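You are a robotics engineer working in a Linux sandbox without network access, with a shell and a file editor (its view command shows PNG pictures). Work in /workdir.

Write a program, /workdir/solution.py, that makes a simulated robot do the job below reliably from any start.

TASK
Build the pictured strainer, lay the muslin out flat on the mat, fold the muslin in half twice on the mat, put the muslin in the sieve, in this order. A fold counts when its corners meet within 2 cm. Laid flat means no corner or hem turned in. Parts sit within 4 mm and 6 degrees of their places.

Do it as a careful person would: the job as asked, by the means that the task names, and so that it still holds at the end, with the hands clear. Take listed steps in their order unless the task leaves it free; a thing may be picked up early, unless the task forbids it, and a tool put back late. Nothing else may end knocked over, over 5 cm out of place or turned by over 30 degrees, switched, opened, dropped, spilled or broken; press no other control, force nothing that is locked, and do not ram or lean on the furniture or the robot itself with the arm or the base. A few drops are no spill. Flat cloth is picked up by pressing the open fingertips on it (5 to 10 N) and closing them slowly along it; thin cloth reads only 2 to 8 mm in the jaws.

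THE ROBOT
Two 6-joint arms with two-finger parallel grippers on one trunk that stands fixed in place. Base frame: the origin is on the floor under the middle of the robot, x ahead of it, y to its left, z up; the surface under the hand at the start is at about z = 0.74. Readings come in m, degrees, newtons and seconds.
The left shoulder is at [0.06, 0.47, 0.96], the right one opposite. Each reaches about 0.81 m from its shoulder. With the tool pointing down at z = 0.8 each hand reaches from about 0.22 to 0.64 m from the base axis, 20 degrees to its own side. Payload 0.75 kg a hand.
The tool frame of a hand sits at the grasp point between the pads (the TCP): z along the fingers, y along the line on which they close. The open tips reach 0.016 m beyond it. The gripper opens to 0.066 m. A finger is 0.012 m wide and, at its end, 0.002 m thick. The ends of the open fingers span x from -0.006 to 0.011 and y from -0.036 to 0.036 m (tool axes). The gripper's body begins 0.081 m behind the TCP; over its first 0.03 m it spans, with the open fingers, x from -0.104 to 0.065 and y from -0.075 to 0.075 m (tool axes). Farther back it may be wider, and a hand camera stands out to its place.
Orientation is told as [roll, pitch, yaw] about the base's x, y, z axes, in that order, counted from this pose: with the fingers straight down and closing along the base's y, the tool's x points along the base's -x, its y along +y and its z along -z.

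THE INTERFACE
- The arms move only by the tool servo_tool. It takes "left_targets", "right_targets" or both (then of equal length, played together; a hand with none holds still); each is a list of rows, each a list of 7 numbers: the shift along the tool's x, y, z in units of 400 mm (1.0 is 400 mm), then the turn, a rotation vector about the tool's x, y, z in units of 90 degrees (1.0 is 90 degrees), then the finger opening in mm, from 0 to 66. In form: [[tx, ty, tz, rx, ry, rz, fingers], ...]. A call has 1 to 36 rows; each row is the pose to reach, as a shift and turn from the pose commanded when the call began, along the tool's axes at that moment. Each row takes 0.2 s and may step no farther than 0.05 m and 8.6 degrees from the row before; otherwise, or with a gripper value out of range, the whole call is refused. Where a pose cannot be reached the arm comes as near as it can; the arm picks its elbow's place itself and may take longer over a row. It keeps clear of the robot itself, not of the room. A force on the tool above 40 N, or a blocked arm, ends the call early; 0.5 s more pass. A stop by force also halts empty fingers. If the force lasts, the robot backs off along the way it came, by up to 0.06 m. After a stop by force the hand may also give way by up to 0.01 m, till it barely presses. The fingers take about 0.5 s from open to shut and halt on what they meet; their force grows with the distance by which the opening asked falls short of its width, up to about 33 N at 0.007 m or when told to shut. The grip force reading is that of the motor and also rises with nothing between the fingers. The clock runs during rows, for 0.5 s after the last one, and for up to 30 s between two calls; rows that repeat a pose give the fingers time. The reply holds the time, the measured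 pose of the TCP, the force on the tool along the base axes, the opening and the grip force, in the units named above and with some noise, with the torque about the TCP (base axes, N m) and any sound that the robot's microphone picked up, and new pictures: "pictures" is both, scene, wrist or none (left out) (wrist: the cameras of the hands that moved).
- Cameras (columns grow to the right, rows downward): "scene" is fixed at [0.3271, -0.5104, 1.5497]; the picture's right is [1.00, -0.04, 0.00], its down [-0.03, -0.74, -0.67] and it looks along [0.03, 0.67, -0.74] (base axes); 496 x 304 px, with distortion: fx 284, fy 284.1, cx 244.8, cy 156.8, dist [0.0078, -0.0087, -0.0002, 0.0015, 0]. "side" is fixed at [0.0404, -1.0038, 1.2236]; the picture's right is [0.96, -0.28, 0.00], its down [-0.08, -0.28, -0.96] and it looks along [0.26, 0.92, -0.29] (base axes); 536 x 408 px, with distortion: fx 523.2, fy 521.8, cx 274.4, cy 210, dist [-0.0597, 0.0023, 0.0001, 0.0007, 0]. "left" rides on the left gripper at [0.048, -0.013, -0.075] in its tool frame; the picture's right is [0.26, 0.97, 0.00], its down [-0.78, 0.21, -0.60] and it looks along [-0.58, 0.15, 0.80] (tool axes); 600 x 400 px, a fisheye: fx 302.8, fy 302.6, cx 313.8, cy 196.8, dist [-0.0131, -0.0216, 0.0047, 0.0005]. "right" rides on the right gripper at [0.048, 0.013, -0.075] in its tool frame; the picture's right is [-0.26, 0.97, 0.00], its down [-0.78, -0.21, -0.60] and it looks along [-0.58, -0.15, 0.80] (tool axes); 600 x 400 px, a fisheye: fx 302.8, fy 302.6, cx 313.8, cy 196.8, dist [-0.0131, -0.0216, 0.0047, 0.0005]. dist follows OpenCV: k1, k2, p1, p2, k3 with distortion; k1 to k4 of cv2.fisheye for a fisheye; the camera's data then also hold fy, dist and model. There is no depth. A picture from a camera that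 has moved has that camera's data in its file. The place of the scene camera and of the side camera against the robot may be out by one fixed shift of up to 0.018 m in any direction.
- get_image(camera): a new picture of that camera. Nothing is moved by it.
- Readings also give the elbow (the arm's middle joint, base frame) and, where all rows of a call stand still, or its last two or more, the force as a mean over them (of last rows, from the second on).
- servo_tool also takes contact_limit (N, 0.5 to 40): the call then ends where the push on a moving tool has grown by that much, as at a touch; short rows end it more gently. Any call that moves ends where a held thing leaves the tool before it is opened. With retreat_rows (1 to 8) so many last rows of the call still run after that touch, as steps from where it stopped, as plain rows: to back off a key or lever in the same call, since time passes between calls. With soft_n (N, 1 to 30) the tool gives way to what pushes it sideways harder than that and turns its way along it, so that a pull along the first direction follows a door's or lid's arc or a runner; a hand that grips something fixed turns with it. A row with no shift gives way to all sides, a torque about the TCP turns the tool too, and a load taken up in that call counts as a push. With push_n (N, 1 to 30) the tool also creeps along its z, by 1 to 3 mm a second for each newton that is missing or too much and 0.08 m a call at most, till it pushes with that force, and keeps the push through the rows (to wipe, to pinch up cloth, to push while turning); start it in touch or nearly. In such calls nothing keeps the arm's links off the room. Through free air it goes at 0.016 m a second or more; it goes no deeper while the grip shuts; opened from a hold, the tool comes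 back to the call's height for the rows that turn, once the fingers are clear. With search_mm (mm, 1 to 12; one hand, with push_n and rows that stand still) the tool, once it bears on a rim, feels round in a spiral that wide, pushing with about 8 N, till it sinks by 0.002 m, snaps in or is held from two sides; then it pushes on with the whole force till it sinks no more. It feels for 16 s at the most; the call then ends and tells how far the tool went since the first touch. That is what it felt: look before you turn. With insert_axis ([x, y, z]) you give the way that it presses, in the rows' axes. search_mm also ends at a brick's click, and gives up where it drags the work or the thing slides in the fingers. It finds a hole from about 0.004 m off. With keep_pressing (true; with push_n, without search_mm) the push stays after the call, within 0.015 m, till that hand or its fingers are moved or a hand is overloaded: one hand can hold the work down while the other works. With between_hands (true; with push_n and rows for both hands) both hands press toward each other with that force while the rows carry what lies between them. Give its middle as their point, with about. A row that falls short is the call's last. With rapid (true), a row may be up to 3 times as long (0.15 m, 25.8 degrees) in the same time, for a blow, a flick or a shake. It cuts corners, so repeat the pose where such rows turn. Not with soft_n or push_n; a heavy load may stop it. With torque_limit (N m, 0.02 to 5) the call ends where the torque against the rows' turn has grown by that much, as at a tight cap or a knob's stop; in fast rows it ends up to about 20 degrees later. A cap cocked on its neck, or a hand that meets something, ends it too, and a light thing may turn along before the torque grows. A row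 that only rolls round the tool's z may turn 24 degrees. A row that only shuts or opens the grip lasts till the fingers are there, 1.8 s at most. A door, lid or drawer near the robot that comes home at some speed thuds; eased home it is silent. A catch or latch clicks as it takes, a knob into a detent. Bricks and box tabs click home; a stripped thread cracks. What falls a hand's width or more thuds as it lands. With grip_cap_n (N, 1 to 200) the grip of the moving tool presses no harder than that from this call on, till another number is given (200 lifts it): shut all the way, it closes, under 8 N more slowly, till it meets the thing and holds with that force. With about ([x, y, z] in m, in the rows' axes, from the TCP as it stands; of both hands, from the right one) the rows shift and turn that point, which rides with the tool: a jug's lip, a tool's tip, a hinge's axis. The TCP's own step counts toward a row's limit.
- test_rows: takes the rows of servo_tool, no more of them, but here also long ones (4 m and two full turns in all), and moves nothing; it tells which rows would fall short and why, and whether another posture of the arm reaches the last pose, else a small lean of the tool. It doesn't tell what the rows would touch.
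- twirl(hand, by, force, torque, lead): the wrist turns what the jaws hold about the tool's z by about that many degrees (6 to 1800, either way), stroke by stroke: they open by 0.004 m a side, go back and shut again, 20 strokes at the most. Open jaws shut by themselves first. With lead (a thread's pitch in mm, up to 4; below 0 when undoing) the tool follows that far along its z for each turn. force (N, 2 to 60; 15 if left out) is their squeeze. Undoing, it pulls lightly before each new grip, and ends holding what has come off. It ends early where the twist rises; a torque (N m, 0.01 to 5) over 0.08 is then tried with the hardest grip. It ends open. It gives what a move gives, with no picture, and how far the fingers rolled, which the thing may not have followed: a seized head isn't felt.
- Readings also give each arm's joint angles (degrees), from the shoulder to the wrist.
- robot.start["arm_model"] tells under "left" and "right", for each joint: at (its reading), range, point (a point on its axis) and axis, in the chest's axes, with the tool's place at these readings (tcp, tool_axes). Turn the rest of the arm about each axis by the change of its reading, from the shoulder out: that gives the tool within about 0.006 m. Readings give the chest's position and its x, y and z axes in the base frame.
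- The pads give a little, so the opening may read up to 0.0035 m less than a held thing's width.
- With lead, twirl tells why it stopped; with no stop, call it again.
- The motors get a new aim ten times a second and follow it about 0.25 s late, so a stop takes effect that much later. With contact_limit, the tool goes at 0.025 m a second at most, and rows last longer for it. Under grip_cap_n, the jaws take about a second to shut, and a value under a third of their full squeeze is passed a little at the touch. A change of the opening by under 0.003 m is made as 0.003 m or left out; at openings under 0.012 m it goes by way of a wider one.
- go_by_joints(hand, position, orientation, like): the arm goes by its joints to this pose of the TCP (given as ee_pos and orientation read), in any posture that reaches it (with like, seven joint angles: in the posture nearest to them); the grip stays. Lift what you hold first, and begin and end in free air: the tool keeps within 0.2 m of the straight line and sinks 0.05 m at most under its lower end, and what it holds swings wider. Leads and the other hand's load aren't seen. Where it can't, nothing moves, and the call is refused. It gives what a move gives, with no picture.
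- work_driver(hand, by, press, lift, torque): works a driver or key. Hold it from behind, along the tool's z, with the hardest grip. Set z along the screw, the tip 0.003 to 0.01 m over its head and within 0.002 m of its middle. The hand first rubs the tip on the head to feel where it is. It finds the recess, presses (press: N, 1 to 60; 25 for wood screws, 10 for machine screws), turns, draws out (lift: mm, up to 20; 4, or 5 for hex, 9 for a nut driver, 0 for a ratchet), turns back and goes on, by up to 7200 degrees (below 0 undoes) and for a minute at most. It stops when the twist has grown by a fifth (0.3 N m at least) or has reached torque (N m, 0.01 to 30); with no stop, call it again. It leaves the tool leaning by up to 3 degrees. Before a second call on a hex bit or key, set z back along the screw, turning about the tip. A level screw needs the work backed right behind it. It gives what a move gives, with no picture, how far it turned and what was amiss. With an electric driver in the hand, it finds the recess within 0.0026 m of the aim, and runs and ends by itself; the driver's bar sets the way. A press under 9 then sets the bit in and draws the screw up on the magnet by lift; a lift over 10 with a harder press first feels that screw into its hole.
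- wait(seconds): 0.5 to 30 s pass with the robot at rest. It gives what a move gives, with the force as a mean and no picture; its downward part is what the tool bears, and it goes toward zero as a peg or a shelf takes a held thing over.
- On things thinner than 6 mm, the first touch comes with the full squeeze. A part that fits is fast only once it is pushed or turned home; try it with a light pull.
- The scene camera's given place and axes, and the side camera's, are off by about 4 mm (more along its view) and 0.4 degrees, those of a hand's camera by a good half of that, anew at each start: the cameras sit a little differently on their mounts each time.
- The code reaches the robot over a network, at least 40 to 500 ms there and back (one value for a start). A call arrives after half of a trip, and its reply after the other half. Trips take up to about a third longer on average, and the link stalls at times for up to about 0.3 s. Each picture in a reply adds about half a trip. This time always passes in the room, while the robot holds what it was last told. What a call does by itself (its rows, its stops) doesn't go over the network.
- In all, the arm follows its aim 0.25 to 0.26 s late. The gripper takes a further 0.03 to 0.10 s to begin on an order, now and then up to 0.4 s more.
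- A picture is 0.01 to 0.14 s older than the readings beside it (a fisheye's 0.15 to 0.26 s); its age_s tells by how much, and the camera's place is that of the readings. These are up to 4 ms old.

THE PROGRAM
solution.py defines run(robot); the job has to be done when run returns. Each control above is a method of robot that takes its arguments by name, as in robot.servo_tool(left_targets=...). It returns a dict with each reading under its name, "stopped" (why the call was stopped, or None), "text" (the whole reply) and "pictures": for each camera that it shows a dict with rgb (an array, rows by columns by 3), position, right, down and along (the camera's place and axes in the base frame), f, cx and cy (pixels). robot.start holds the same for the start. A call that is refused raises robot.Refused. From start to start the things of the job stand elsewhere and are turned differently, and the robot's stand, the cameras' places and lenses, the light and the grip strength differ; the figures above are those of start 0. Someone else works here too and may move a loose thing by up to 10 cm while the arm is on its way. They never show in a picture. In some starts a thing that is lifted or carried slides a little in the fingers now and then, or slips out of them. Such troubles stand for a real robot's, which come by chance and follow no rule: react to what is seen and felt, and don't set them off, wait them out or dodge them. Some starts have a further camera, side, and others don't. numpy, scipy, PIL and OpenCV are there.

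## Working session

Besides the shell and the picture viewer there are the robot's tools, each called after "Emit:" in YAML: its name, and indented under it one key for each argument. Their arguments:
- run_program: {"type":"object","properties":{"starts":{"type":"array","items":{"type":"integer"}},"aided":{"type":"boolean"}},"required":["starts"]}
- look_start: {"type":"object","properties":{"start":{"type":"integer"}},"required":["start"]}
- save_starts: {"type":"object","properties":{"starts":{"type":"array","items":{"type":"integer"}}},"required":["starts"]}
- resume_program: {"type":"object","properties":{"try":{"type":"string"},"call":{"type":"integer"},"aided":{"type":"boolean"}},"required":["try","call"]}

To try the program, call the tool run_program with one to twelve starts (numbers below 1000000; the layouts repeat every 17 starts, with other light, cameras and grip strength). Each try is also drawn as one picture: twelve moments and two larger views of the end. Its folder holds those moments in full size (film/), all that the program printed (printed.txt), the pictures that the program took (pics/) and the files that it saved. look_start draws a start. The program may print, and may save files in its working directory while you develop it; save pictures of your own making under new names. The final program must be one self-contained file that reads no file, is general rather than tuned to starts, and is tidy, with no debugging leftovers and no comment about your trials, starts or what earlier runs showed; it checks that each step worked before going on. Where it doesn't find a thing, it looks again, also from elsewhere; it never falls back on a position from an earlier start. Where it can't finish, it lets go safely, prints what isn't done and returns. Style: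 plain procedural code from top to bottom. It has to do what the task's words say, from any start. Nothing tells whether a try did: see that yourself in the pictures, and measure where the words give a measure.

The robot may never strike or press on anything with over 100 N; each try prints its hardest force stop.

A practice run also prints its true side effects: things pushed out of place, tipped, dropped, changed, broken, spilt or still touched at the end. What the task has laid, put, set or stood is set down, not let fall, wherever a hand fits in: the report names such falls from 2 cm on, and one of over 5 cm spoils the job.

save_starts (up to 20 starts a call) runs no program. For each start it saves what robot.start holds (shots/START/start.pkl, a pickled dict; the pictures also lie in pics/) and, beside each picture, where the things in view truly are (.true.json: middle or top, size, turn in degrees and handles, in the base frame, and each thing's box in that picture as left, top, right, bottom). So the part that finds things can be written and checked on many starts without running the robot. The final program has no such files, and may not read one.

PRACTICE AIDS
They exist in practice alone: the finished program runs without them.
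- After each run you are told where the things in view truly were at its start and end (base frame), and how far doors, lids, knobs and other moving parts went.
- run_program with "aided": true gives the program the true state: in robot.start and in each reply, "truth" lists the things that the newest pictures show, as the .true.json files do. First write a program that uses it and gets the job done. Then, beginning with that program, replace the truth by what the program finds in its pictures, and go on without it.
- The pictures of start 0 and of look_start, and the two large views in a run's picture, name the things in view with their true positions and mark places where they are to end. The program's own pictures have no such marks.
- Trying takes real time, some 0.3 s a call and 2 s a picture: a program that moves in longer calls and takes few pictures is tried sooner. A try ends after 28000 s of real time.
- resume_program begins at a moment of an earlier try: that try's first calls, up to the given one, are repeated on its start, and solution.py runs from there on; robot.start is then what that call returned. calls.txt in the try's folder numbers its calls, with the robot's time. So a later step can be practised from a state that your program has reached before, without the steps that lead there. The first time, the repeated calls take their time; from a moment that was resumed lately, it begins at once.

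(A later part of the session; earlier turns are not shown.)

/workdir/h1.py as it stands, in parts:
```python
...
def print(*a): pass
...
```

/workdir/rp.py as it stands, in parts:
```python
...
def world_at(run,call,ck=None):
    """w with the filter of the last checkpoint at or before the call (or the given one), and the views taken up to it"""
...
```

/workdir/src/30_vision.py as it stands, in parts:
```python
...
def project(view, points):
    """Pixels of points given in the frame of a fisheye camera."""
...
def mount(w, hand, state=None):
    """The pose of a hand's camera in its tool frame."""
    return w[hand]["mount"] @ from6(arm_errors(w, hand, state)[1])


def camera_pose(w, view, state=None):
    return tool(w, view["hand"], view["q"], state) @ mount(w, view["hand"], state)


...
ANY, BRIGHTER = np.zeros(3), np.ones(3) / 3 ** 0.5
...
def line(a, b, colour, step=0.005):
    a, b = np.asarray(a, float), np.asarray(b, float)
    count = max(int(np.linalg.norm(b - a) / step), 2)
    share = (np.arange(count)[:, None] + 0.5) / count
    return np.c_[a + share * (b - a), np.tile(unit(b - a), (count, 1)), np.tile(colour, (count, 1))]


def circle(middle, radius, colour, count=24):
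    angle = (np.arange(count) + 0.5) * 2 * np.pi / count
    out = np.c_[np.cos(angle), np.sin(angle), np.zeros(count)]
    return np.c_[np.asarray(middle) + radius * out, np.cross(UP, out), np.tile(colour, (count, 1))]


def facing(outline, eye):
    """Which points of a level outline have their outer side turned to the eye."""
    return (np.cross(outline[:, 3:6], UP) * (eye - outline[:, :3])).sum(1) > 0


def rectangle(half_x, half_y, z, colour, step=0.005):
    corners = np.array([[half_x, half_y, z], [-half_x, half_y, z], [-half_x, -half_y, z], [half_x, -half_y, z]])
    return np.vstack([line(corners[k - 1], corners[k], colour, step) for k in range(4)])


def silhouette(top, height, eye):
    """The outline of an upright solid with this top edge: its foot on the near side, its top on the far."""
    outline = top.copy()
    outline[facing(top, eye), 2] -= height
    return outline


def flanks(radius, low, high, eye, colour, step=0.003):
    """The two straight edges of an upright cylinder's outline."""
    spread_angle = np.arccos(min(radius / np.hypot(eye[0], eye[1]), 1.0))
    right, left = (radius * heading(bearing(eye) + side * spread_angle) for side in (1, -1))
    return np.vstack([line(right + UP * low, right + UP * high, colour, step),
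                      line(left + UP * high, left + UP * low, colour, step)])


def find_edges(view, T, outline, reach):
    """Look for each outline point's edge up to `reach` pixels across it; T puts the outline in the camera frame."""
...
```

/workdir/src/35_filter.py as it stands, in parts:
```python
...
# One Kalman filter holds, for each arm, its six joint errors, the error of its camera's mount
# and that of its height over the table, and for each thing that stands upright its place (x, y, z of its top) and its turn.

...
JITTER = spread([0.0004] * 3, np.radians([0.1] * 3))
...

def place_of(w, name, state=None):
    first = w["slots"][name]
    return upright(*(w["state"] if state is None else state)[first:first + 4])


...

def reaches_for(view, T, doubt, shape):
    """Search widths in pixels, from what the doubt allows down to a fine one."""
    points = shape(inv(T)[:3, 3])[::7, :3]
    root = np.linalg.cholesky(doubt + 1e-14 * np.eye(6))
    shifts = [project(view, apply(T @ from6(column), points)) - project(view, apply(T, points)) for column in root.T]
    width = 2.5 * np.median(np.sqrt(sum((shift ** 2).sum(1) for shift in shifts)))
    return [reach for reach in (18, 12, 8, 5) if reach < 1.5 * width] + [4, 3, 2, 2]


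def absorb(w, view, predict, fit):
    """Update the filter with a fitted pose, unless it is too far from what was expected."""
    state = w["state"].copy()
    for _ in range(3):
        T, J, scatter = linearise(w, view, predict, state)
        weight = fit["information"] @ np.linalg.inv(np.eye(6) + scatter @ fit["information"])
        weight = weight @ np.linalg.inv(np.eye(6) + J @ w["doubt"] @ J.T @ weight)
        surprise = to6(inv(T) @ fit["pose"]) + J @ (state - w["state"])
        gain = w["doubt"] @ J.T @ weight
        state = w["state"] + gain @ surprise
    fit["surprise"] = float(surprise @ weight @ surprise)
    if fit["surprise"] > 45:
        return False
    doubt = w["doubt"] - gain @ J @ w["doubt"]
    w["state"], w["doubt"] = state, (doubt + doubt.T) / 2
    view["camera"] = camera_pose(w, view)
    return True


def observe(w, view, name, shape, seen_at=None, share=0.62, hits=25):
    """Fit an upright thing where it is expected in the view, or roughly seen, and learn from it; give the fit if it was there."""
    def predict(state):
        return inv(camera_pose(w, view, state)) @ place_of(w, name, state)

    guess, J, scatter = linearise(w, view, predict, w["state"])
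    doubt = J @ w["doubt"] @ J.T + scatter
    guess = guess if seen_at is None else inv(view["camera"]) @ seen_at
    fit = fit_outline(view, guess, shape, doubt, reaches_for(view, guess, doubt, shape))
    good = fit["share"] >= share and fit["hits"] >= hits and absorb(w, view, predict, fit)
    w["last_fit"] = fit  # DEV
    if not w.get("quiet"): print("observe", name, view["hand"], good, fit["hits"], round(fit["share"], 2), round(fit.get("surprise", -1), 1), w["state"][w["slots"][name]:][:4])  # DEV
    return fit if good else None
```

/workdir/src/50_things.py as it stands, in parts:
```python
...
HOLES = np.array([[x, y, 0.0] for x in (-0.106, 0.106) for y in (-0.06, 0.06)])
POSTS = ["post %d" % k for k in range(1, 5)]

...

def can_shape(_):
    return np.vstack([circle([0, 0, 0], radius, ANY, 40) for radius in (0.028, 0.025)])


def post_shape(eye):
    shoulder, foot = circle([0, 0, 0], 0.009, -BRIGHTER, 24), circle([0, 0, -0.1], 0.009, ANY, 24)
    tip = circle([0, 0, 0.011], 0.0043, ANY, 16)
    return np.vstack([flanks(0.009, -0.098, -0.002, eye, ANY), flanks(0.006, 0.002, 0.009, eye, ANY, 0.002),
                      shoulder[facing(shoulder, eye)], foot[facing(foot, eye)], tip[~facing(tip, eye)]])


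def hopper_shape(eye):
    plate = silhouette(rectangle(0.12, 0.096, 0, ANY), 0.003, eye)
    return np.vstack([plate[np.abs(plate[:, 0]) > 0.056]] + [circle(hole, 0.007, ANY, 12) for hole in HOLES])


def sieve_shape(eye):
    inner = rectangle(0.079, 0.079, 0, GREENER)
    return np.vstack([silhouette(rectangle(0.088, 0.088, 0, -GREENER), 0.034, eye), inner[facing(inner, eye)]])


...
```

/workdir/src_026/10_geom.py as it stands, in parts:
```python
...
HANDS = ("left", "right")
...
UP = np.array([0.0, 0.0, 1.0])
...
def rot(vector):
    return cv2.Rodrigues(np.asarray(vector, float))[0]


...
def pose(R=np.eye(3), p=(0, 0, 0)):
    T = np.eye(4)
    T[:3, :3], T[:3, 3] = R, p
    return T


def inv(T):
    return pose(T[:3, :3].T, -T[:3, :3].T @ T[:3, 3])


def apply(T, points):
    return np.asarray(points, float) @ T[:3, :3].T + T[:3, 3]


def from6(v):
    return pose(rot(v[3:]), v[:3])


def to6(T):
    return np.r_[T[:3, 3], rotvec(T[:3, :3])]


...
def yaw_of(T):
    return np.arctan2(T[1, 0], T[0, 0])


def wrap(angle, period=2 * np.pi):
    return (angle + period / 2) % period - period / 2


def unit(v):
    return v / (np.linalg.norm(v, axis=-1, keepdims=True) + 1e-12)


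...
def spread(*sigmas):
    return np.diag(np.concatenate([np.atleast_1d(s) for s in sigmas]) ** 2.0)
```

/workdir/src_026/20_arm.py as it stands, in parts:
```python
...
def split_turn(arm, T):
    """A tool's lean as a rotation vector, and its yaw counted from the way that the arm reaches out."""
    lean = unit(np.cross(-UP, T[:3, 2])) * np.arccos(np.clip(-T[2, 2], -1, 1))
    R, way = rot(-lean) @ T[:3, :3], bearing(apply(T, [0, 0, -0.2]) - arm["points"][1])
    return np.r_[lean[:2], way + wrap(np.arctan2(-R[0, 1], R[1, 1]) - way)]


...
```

View /workdir/v/a.png

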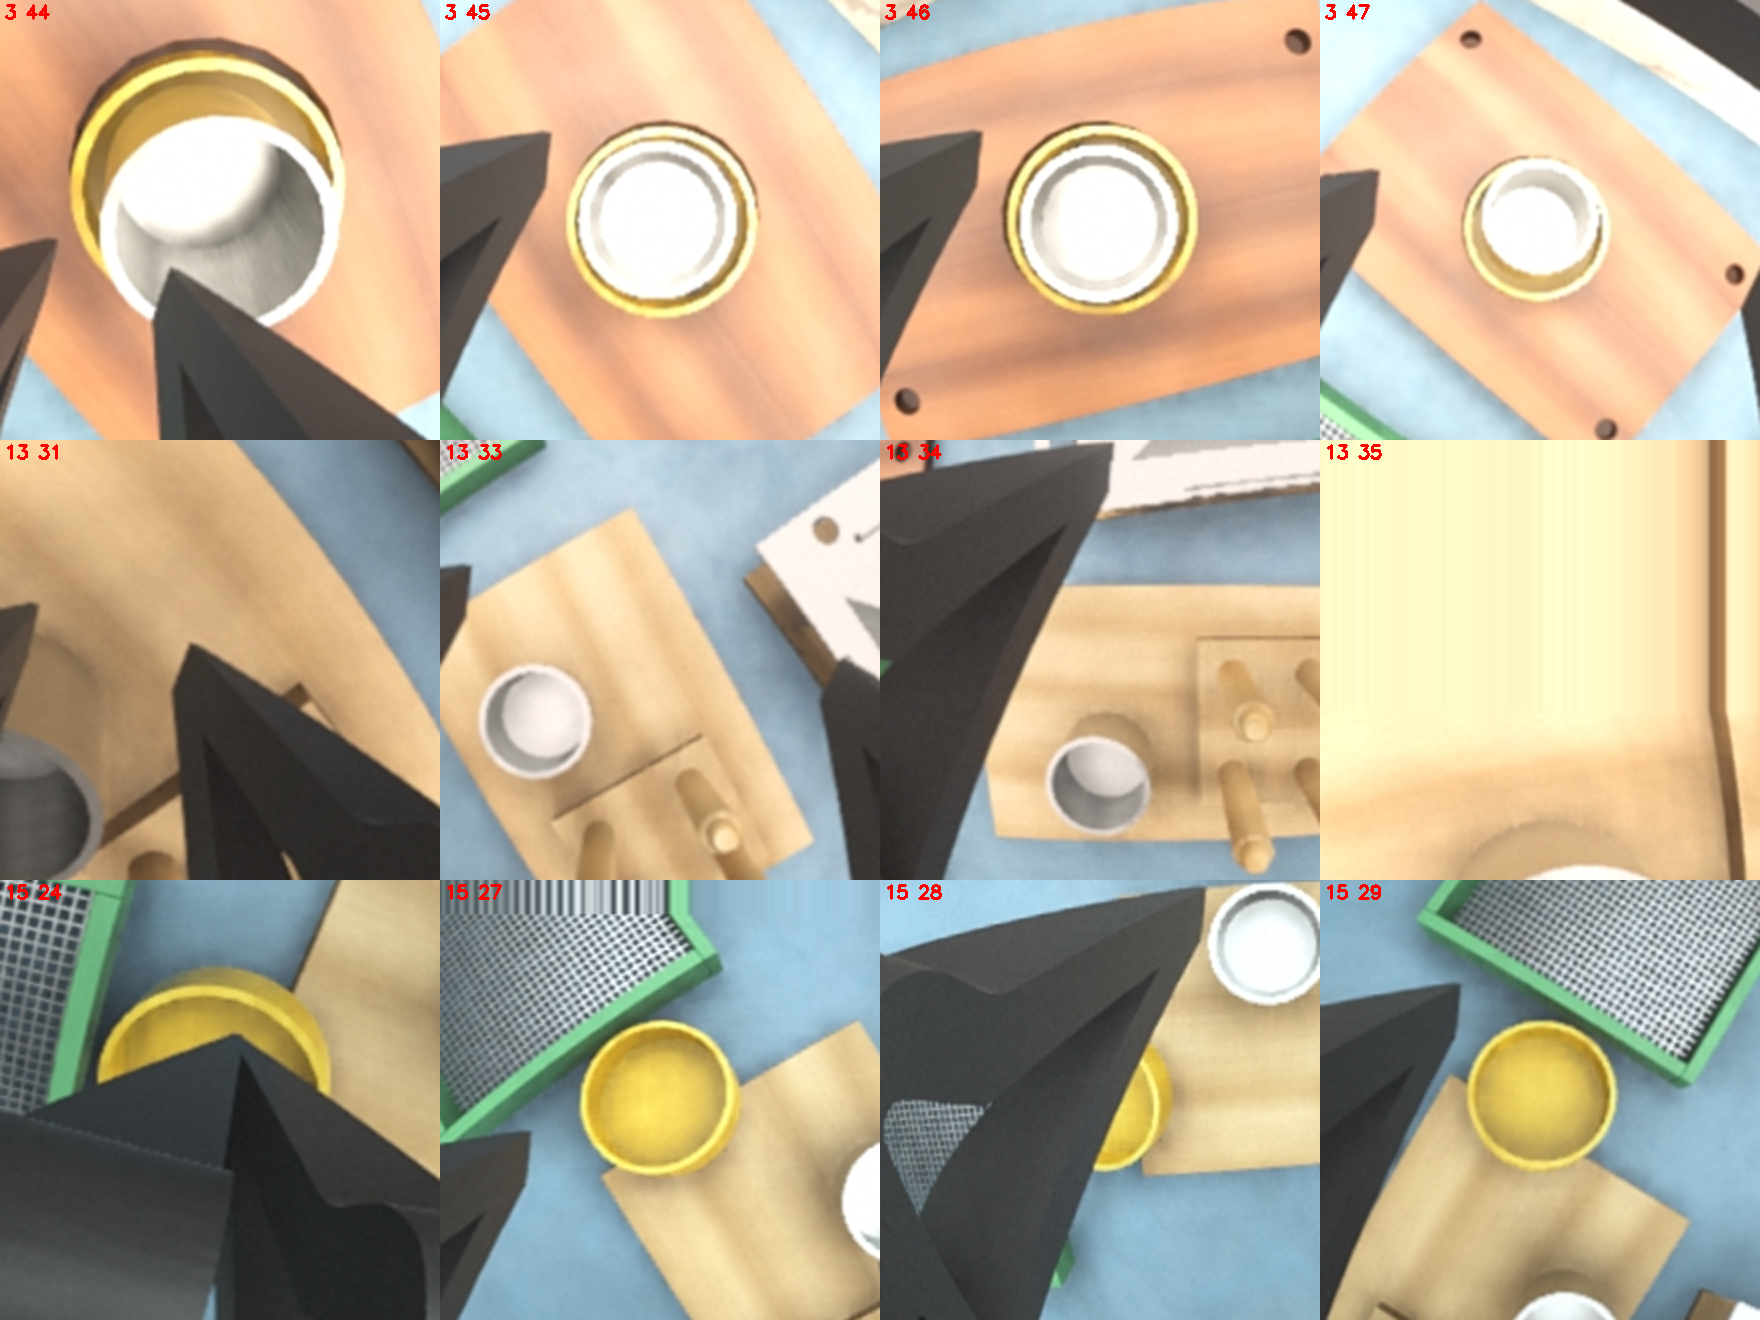

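```bash
cd /workdir && cp -r src src_028 && python3 - <<'EOF'
def sub(f,a,b,n=1):
    s=open(f).read(); assert s.count(a)>=1,(f,a); open(f,'w').write(s.replace(a,b,n))
def cut(f,a,b,new):
    s=open(f).read(); i=s.index(a); j=s.index(b,i) if b else len(s); open(f,'w').write(s[:i]+new+s[j:])
sub('src/10_geom.py','''def wrap(angle''','''def lean_of(axis):
    """The rotation vector that turns the vertical into this axis."""
    return unit(np.cross(UP, axis)) * np.arccos(np.clip(axis[2], -1, 1))


def wrap(angle''')
sub('src/20_arm.py','lean = unit(np.cross(-UP, T[:3, 2])) * np.arccos(np.clip(-T[2, 2], -1, 1))','lean = lean_of(-T[:3, 2])')
f='src/35_filter.py'
sub(f,"# and that of its height over the table, and for each thing that stands upright its place (x, y, z of its top) and its turn.","# and that of its height over the table, and for each rigid thing its place, its turn and its lean.")
cut(f,'def place_of','def reaches_for','''def slot_of(w, name):
    return slice(w["slots"][name], w["slots"][name] + 6)


def place_of(w, name, state=None):
    x, y, z, yaw, *lean = (w["state"] if state is None else state)[slot_of(w, name)]
    return pose(rot([*lean, 0.0]) @ rot(UP * yaw), (x, y, z))


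def assume(w, name, T, across=0.015, height=0.0004, turn=0.1, tilt=0.0):
    """Start afresh with a thing at about this pose."""
    if name not in w["slots"]:
        w["slots"][name] = len(w["state"])
        w["state"], w["doubt"] = np.pad(w["state"], (0, 6)), np.pad(w["doubt"], (0, 6))
    own, lean = slot_of(w, name), lean_of(T[:3, 2])
    w["state"][own] = [*T[:3, 3], yaw_of(rot(-lean) @ T[:3, :3]), *lean[:2]]
    w["doubt"][own, :] = w["doubt"][:, own] = 0
    loosen(w, name, across, turn, height, tilt)


def loosen(w, name, across, turn, height=0.0, tilt=0.0):
    """Allow for a thing having been nudged."""
    w["doubt"][slot_of(w, name), slot_of(w, name)] += spread([across, across, height, turn, tilt, tilt])


def linearise(w, view, name, state):
    """A thing's expected pose in the camera frame, how it changes with the state, and its scatter from picture to picture."""
    def predict(trial):
        return inv(camera_pose(w, view, trial)) @ place_of(w, name, trial)

    T, J, first = predict(state), np.zeros((6, len(state))), 13 * HANDS.index(view["hand"])
    for k in np.r_[first:first + 13, slot_of(w, name)]:
        J[:, k] = to6(inv(T) @ predict(state + 1e-6 * (np.arange(len(state)) == k))) / 1e-6
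    G = motions(pose(p=(0, 0, 0.1)) @ mount(w, view["hand"], state) @ T)
    return T, J, G @ JITTER @ G.T


def motions(T):
    """How a pose changes, in its own axes, with small motions of the frame that it is given in."""
    return np.stack([to6(inv(T) @ from6(d * 1e-6) @ T) / 1e-6 for d in np.eye(6)], 1)


''')
sub(f,'def absorb(w, view, predict, fit):','def absorb(w, view, name, fit):')
sub(f,'T, J, scatter = linearise(w, view, predict, state)','T, J, scatter = linearise(w, view, name, state)')
cut(f,'def observe','    doubt = J @','''def observe(w, view, name, shape, seen_at=None, share=0.62, hits=25):
    """Fit a thing where it is expected in the view, or roughly seen, and learn from it; give the fit if it was there."""
    guess, J, scatter = linearise(w, view, name, w["state"])
''')
sub(f,'absorb(w, view, predict, fit)\n    w["last','absorb(w, view, name, fit)\n    w["last')
sub(f,'w["state"][w["slots"][name]:][:4])  # DEV','w["state"][slot_of(w, name)])  # DEV')
f='src/50_things.py'
cut(f,'def can_shape','def sieve_shape','''def can_shape(_):
    return np.vstack([circle([0, 0, 0], 0.028, ANY, 40), circle([0, 0, 0], 0.025, BRIGHTER, 40)])


def post_shape(eye):
    shoulder, foot = circle([0, 0, 0], 0.009, ANY, 36), circle([0, 0, -0.1], 0.009, ANY)
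    root, tip = circle([0, 0, 0], 0.006, ANY), circle([0, 0, 0.011], 0.0045, ANY)
    return np.vstack([flanks(0.009, -0.098, -0.002, eye, ANY), flanks(0.006, 0.002, 0.009, eye, ANY, 0.002), tip,
                      shoulder[shoulder[:, :2] @ unit(eye[:2]) > -0.005], foot[facing(foot, eye)], root[facing(root, eye)]])


def hopper_shape(eye):
    plate = silhouette(rectangle(0.12, 0.096, 0, ANY), 0.003, eye)
    valleys = [line([0.012 * x, 0.012 * y, -FUNNEL * 0.062 / 0.066], [0.07 * x, 0.07 * y, -FUNNEL * 0.004 / 0.066], ANY, 0.008)
               for x in (-1, 1) for y in (-1, 1)]
    return np.vstack([plate[np.abs(plate[:, 0]) > 0.056], rectangle(0.074, 0.074, 0, ANY, 0.01), *valleys]
                     + [circle(hole, 0.007, ANY, 12) for hole in HOLES])


''')
sub(f,'POSTS = [','FUNNEL = 0.04\nPOSTS = [')
EOF
cat > h4.py <<'EOF'
from rp import *
def conv(w):
    """old 4-slot checkpoint to 6-slot"""
    idx=list(range(26));slots={};n=26;keep=list(range(26))
    for name,f in w['slots'].items(): slots[name]=n;idx+=list(range(f,f+4));keep+=list(range(n,n+4));n+=6
    s=np.zeros(n);D=np.zeros((n,n));s[keep]=w['state'][idx];D[np.ix_(keep,keep)]=w['doubt'][np.ix_(idx,idx)]
    w.update(state=s,doubt=D,slots=slots);return w
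if __name__=='__main__':
  R={}
  for st in (0,2,3,5,7,8):
    w,V,L=world_at(f'runs/028_start{st}',20);conv(w)
    for k in (3,4,5):
        v=V[k,'left'];T=inv(v['camera'])@place_of(w,'hopper')
        for F in np.arange(.03,.052,.002):
            FUNNEL=F;o=hopper_shape(inv(T)[:3,3]);o=o[o[:,2]<-.0035]
            e,out,found,seen=find_edges(v,T,o,3);err=((project(v,apply(T,o[:,:3]))-e)*out).sum(1)
            R.setdefault(round(F,3),[]).extend(np.abs(err[found]))
  for F,e in R.items(): print(F,len(e),np.median(e).round(3))
EOF
python3 h4.py
```

```text
0.03 633 0.521
0.032 633 0.521
0.034 633 0.521
0.036 633 0.521
0.038 633 0.521
0.04 633 0.521
0.042 633 0.521
0.044 633 0.521
0.046 633 0.521
0.048 633 0.521
0.05 633 0.521
```

```bash
cd /workdir && wc -l src/*.py && cat src/10_geom.py src/20_arm.py
```

```text
   99 src/10_geom.py
  262 src/20_arm.py
  175 src/30_vision.py
  103 src/35_filter.py
  165 src/40_space.py
   51 src/45_map.py
  130 src/50_things.py
  118 src/52_find.py
  264 src/55_build.py
  150 src/60_cloth.py
  156 src/63_pinch.py
  197 src/65_handle.py
  135 src/70_fold.py
 2005 total
import cv2
import numpy as np

TABLE, TABLE_EDGE = 0.74, 0.222
HANDS = ("left", "right")
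SIDES = {"left": 1.0, "right": -1.0}
DOWN = np.diag([-1.0, 1.0, -1.0])
UP = np.array([0.0, 0.0, 1.0])


class GiveUp(Exception):
    """A step cannot be finished."""


# ---------------------------------------------------------------- poses

def rot(vector):
    return cv2.Rodrigues(np.asarray(vector, float))[0]


def rotvec(R):
    skew = np.array([R[2, 1] - R[1, 2], R[0, 2] - R[2, 0], R[1, 0] - R[0, 1]]) / 2
    sine, cosine = np.linalg.norm(skew), (np.trace(R) - 1) / 2
    if cosine < -0.99:
        return cv2.Rodrigues(np.ascontiguousarray(R))[0].ravel()
    return skew * np.arctan2(sine, cosine) / max(sine, 1e-15)


def pose(R=np.eye(3), p=(0, 0, 0)):
    T = np.eye(4)
    T[:3, :3], T[:3, 3] = R, p
    return T


def inv(T):
    return pose(T[:3, :3].T, -T[:3, :3].T @ T[:3, 3])


def apply(T, points):
    return np.asarray(points, float) @ T[:3, :3].T + T[:3, 3]


def from6(v):
    return pose(rot(v[3:]), v[:3])


def to6(T):
    return np.r_[T[:3, 3], rotvec(T[:3, :3])]


def upright(x, y, z, yaw=0.0):
    return pose(rot(UP * yaw), (x, y, z))


def shifted(T, shift):
    return pose(T[:3, :3], T[:3, 3] + shift)


def raised(T, height):
    return shifted(T, UP * height)


def yaw_of(T):
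    return np.arctan2(T[1, 0], T[0, 0])


def lean_of(axis):
    """The rotation vector that turns the vertical into this axis."""
    return unit(np.cross(UP, axis)) * np.arccos(np.clip(axis[2], -1, 1))


def wrap(angle, period=2 * np.pi):
    return (angle + period / 2) % period - period / 2


def unit(v):
    return v / (np.linalg.norm(v, axis=-1, keepdims=True) + 1e-12)


def heading(angle):
    return np.array([np.cos(angle), np.sin(angle), 0.0])


def bearing(v):
    return np.arctan2(v[1], v[0])


def tool_axes(yaw=0.0, pitch=0.0, roll=0.0):
    return rot(UP * yaw) @ rot([0, pitch, 0]) @ rot([roll, 0, 0]) @ DOWN


def between(A, B, share):
    turn = rotvec(A[:3, :3].T @ B[:3, :3])
    return pose(A[:3, :3] @ rot(turn * share), A[:3, 3] + (B[:3, 3] - A[:3, 3]) * share)


def spread(*sigmas):
    return np.diag(np.concatenate([np.atleast_1d(s) for s in sigmas]) ** 2.0)


# ---------------------------------------------------------------- arms

JOINTS = [0, 1, 3, 4, 5, 6]
OPEN = 66.0
STIFFNESS = np.degrees([4.2, 4.2, 3.8, 2.2, 2.2, 2.2])


def chain(arm, q):
    """The tool's pose at the joint angles q, and its Jacobian."""
    T, points, axes = np.eye(4), [], []
    for axis, point, turn in zip(arm["axes"], arm["points"], q - arm["at"]):
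        points.append(apply(T, point))
        axes.append(T[:3, :3] @ axis)
        R = rot(axis * turn)
        T = T @ pose(R, point - R @ point)
    T = T @ arm["tool"]
    return T, np.c_[np.cross(axes, T[:3, 3] - np.array(points)), axes].T


def solve_joints(arm, T, q):
    """Joint angles near q that put the tool at T, or None."""
    for _ in range(40):
        now, J = chain(arm, q)
        miss = np.r_[T[:3, 3] - now[:3, 3], rotvec(T[:3, :3] @ now[:3, :3].T)]
        if np.abs(miss).max() < 2e-6:
            return q
        step = np.linalg.solve(J.T @ J + 1e-7 * np.eye(6), J.T @ miss)
        q = q + step * min(1.0, 0.3 / np.abs(step).max())
        q[2] = max(q[2], np.radians(13.0))
    return None


def fresh_joints(arm, T):
    """Joint angles for T with the elbow up and the wrist bent down, or None."""
    side = SIDES[arm["hand"]]
    way = bearing(apply(T, [0, 0, -0.2]) - arm["points"][1])
    roll = wrap(np.arctan2(-T[0, 1], T[1, 1]) - way)
    return solve_joints(arm, T, np.array([-side * way, 0.3, 1.3, 0.0, 1.3, side * roll]))


def reachable(arm, T):
    q = fresh_joints(arm, T)
    return (q is not None and q[2] > np.radians(30.0) and q[4] > np.radians(15.0)
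            and bool(np.all((q > arm["range"][:, 0] + 0.1) & (q < arm["range"][:, 1] - 0.1))))


def within_reach(arm, T):
    """T, drawn toward the shoulder if the arm is too short for it."""
    span = apply(T, [0, 0, -0.2]) - arm["points"][1]
    return shifted(T, -unit(span) * max(np.linalg.norm(span) - 0.598, 0.0))


def new_arm(start, hand):
    model, chest = start["arm_model"][hand], np.array(start["chest position"])
    axes = rot(rotvec(np.array(model["tool_axes"]).T @ DOWN)) @ DOWN
    return {"hand": hand, "at": np.radians(model["at"])[JOINTS], "range": np.radians(model["range"])[JOINTS],
            "axes": unit(np.array(model["axis"])[JOINTS]), "points": np.array(model["point"])[JOINTS] + chest,
            "tool": pose(axes, np.array(model["tcp"]) + chest),
            "trim": np.zeros((2, 6)), "load": 0.0, "grip": OPEN, "lost_aim": True}


def take_readings(w, reply):
    w["reply"] = reply
    for hand in HANDS:
        arm = w[hand]
        roll, pitch, yaw = np.radians(reply[hand + "_orientation"])
        arm["read"] = pose(tool_axes(yaw, pitch, roll), reply[hand + "_ee_pos"])
        coarse = np.radians(reply[hand + "_joint angles"])[JOINTS]
        fine = solve_joints(arm, arm["read"], coarse)
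        arm["q"] = fine if fine is not None and np.abs(fine - coarse).max() < 0.02 else coarse
        arm["opening"] = reply[hand + "_opening"]
        arm["force"] = np.array(reply.get(hand + "_mean force", reply[hand + "_wrist_force"]))


def arm_errors(w, hand, state=None):
    """What the filter holds of an arm: its joints' errors, its camera mount's error, and its height error."""
    own = (w["state"] if state is None else state)[13 * HANDS.index(hand):]
    return own[:6], own[6:12], own[12]


def tool(w, hand, q=None, state=None):
    """Where the tool truly is at these joint readings."""
    joints, _, height = arm_errors(w, hand, state)
    return raised(chain(w[hand], (w[hand]["q"] if q is None else q) + joints)[0], height)


def readings_for(w, hand, T, near):
    """The joint readings at which the tool truly is at T."""
    joints, _, height = arm_errors(w, hand)
    q = solve_joints(w[hand], within_reach(w[hand], raised(T, -height)), near + joints)
    if q is None:
        raise GiveUp("the %s arm cannot reach %s" % (hand, np.round(T[:3, 3], 2)))
    return q - joints


def reset_aim(w, hand):
    """Stay in place by an absolute command, after which the arm's aim is known again."""
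    arm = w[hand]
    q = arm["q"] - softness(arm, arm["q"])[0]
    aim = chain(arm, q)[0]
    R = aim[:3, :3] @ DOWN
    angles = np.degrees([np.arctan2(R[2, 1], R[2, 2]), -np.arcsin(R[2, 0]), np.arctan2(R[1, 0], R[0, 0])])
    try:
        take_readings(w, w["robot"].go_by_joints(hand=hand, position=aim[:3, 3].tolist(), orientation=angles.tolist(),
                                                 like=np.insert(np.degrees(q), 2, 0.0).tolist()))
    except w["robot"].Refused:
        return
    arm["aim"], arm["lost_aim"] = aim, False


def regain_aims(w, hands):
    for hand in hands:
        if w[hand]["lost_aim"]:
            reset_aim(w, hand)


def play(w, aims, grips, **options):
    """Send each hand's list of aims and openings; tell whether they all ran."""
    count = len(next(iter(aims.values())))
    for first in range(0, count, 36):
        rows = {}
        for hand in aims:
            steps = [to6(inv(w[hand]["aim"]) @ T) for T in aims[hand][first:first + 36]]
            rows[hand + "_targets"] = [[*map(float, v[:3] / 0.4), *map(float, v[3:] / (np.pi / 2)), float(g)]
                                       for v, g in zip(steps, grips[hand][first:])]
        shown = options.get("pictures", "none") if first + 36 >= count else "none"
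        reply = w["robot"].servo_tool(**rows, **{**options, "pictures": shown})
        take_readings(w, reply)
        for hand in aims:
            arm = w[hand]
            arm["aim"], arm["grip"] = aims[hand][:first + 36][-1], grips[hand][:first + 36][-1]
            if reply["stopped"] or "push_n" in options or hand + " hand out of reach" in reply["text"]:
                arm["aim"], arm["lost_aim"] = arm["read"], True
            if reply["stopped"]:
                arm["grip"] = grips[hand][0]
        if reply["stopped"]:
            return False
    return True


def split_turn(arm, T):
    """A tool's lean as a rotation vector, and its yaw counted from the way that the arm reaches out."""
    lean = lean_of(-T[:3, 2])
    R, way = rot(-lean) @ T[:3, :3], bearing(apply(T, [0, 0, -0.2]) - arm["points"][1])
    return np.r_[lean[:2], way + wrap(np.arctan2(-R[0, 1], R[1, 1]) - way)]


def turn_between(arm, A, B):
    return np.linalg.norm(split_turn(arm, B) - split_turn(arm, A))


def swung(arm, A, B, share):
    """A pose on the way from A to B, turning the way round that the wrist allows."""
    turn = split_turn(arm, A) * (1 - share) + split_turn(arm, B) * share
    return pose(rot([turn[0], turn[1], 0.0]) @ tool_axes(turn[2]), A[:3, 3] + (B[:3, 3] - A[:3, 3]) * share)


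def lay_path(w, starts, goals, step):
    """Cut the straight lines through each hand's goals into rows, the same number for all hands."""
    paths = {hand: [starts[hand]] for hand in goals}
    for leg in range(len(next(iter(goals.values())))):
        ends = {hand: (paths[hand][-1], goals[hand][leg]) for hand in goals}
        count = max(max(np.linalg.norm(B[:3, 3] - A[:3, 3]) / step, turn_between(w[hand], A, B) / min(0.125, step * 6))
                    for hand, (A, B) in ends.items())
        count = max(int(np.ceil(count)), 1)
        for hand, (A, B) in ends.items():
            paths[hand] += [swung(w[hand], A, B, k / count) for k in range(1, count + 1)]
    for path in paths.values():
        path.insert(-1, between(path[-2], path[-1], 0.7))
    return paths


def softness(arm, q):
    """How far each joint sags under gravity, and how far it trails its aim because of friction."""
    shoulder, elbow, wrist = -chain(arm, q)[1][2, [1, 2, 4]]
    torque = 19.1 * shoulder - 7.6 * elbow - 7.2 * wrist + arm["load"] * shoulder
    sag = np.array([0.0, 0.1 + 0.19 * torque, 0.25, 0.0, 0.05, 0.0])
    drag = np.array([0.12, 0.48 + 0.096 * abs(torque), 0.46, 0.08, 0.26, 0.11])
    return np.radians(sag), np.radians(drag)


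def lead_friction(w, hand, path, force):
    """Aims that make the joints follow the path in spite of their friction, and the ways they turn last."""
    arm = w[hand]
    q, slack, way, angles, ways = arm["q"], arm["q"], np.zeros(6), [], []
    for T in path:
        q = readings_for(w, hand, T, q)
        moving = np.abs(q - slack) > 0.001
        way = np.where(moving, np.sign(q - slack), way)
        slack = np.where(moving, q - way * 0.001, slack)
        angles.append(q)
        ways.append(way)
    ways[0] = ways[1]
    aims = []
    for q, turning in zip(angles + [angles[-1]] * 2, ways + [way, 0 * way]):
        sag, drag = softness(arm, q)
        trim = arm["trim"].mean(0) + turning * (arm["trim"][1] - arm["trim"][0]) / 2
        push = force @ chain(arm, q)[1][:3] / STIFFNESS
        aims.append(chain(arm, q - sag + turning * drag + trim + push)[0])
    return aims, angles[-1], way


def pressing_aim(arm, q, force):
    """The aim that makes the tool, when it rests on something at the joint readings q, bear down with this force."""
    sag, drag = softness(arm, q)
    torques = -force * chain(arm, q)[1][2]
    return chain(arm, q - sag + torques / STIFFNESS + 0.5 * drag * (np.arange(6) == 1))[0]


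def within_row_limits(w, aims):
    """Put in extra rows wherever a step is too long for one."""
    out = {hand: [w[hand]["aim"]] for hand in aims}
    for row in range(len(next(iter(aims.values())))):
        sizes = [to6(inv(out[hand][-1]) @ aims[hand][row]) for hand in aims]
        count = 1 + int(max(max(np.linalg.norm(v[:3]) / 0.048, np.linalg.norm(v[3:]) / 0.145) for v in sizes))
        for hand in aims:
            last = out[hand][-1]
            out[hand] += [between(last, aims[hand][row], k / count) for k in range(1, count + 1)]
    return {hand: rows[1:] for hand, rows in out.items()}


def move_hands(w, goals, step=0.035, grip=None, learn=False, forces=None, **options):
    """Move the tools along straight lines through their goals; tell whether the move ran to its end.

    `grip` is one opening, or each hand's openings in the last rows; `forces` is what each hand exerts on the way."""
    paths = lay_path(w, {hand: tool(w, hand) for hand in goals}, goals, step)
    plans = {hand: lead_friction(w, hand, paths[hand], forces[hand] if forces else np.zeros(3)) for hand in goals}
    aims = within_row_limits(w, {hand: plans[hand][0] for hand in goals})
    lasts = grip if isinstance(grip, dict) else {hand: [w[hand]["grip"] if grip is None else grip] for hand in goals}
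    grips = {hand: ([lasts[hand][0]] * len(aims[hand]) + lasts[hand])[-len(aims[hand]):] for hand in goals}
    done = play(w, aims, grips, **options)
    for hand, (_, wanted, way) in plans.items():
        arm = w[hand]
        if done and learn and not arm["lost_aim"]:
            limit = 0.6 * softness(arm, wanted)[1] + 0.001
            arm["trim"] = np.clip(arm["trim"] + 0.5 * (wanted - arm["q"]) * np.array([way < 0, way > 0]), -limit, limit)
    return done


def move(w, hand, *goals, **options):
    return move_hands(w, {hand: list(goals)}, **options)


def miss_of(w, hand, goal, point=(0, 0, 0)):
    """How far a point that rides with the tool is from its goal."""
    return apply(tool(w, hand), point) - apply(goal, point)


def settle(w, hand, goal, tolerance=0.001, point=(0, 0, 0), tries=4, **options):
    """Creep to the goal in free air until the readings agree with it."""
    for _ in range(tries):
        miss = miss_of(w, hand, goal, point)
        if np.linalg.norm(miss * [1, 1, 0.5]) < tolerance:
            return True
        move(w, hand, goal, step=0.008, learn=True, **options)
    return False


def set_grips(w, hands, opening, **options):
    """Change the opening while the arms stand still."""
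    return play(w, {hand: [w[hand]["aim"]] * 2 for hand in hands}, dict.fromkeys(hands, [opening] * 2), **options)
```

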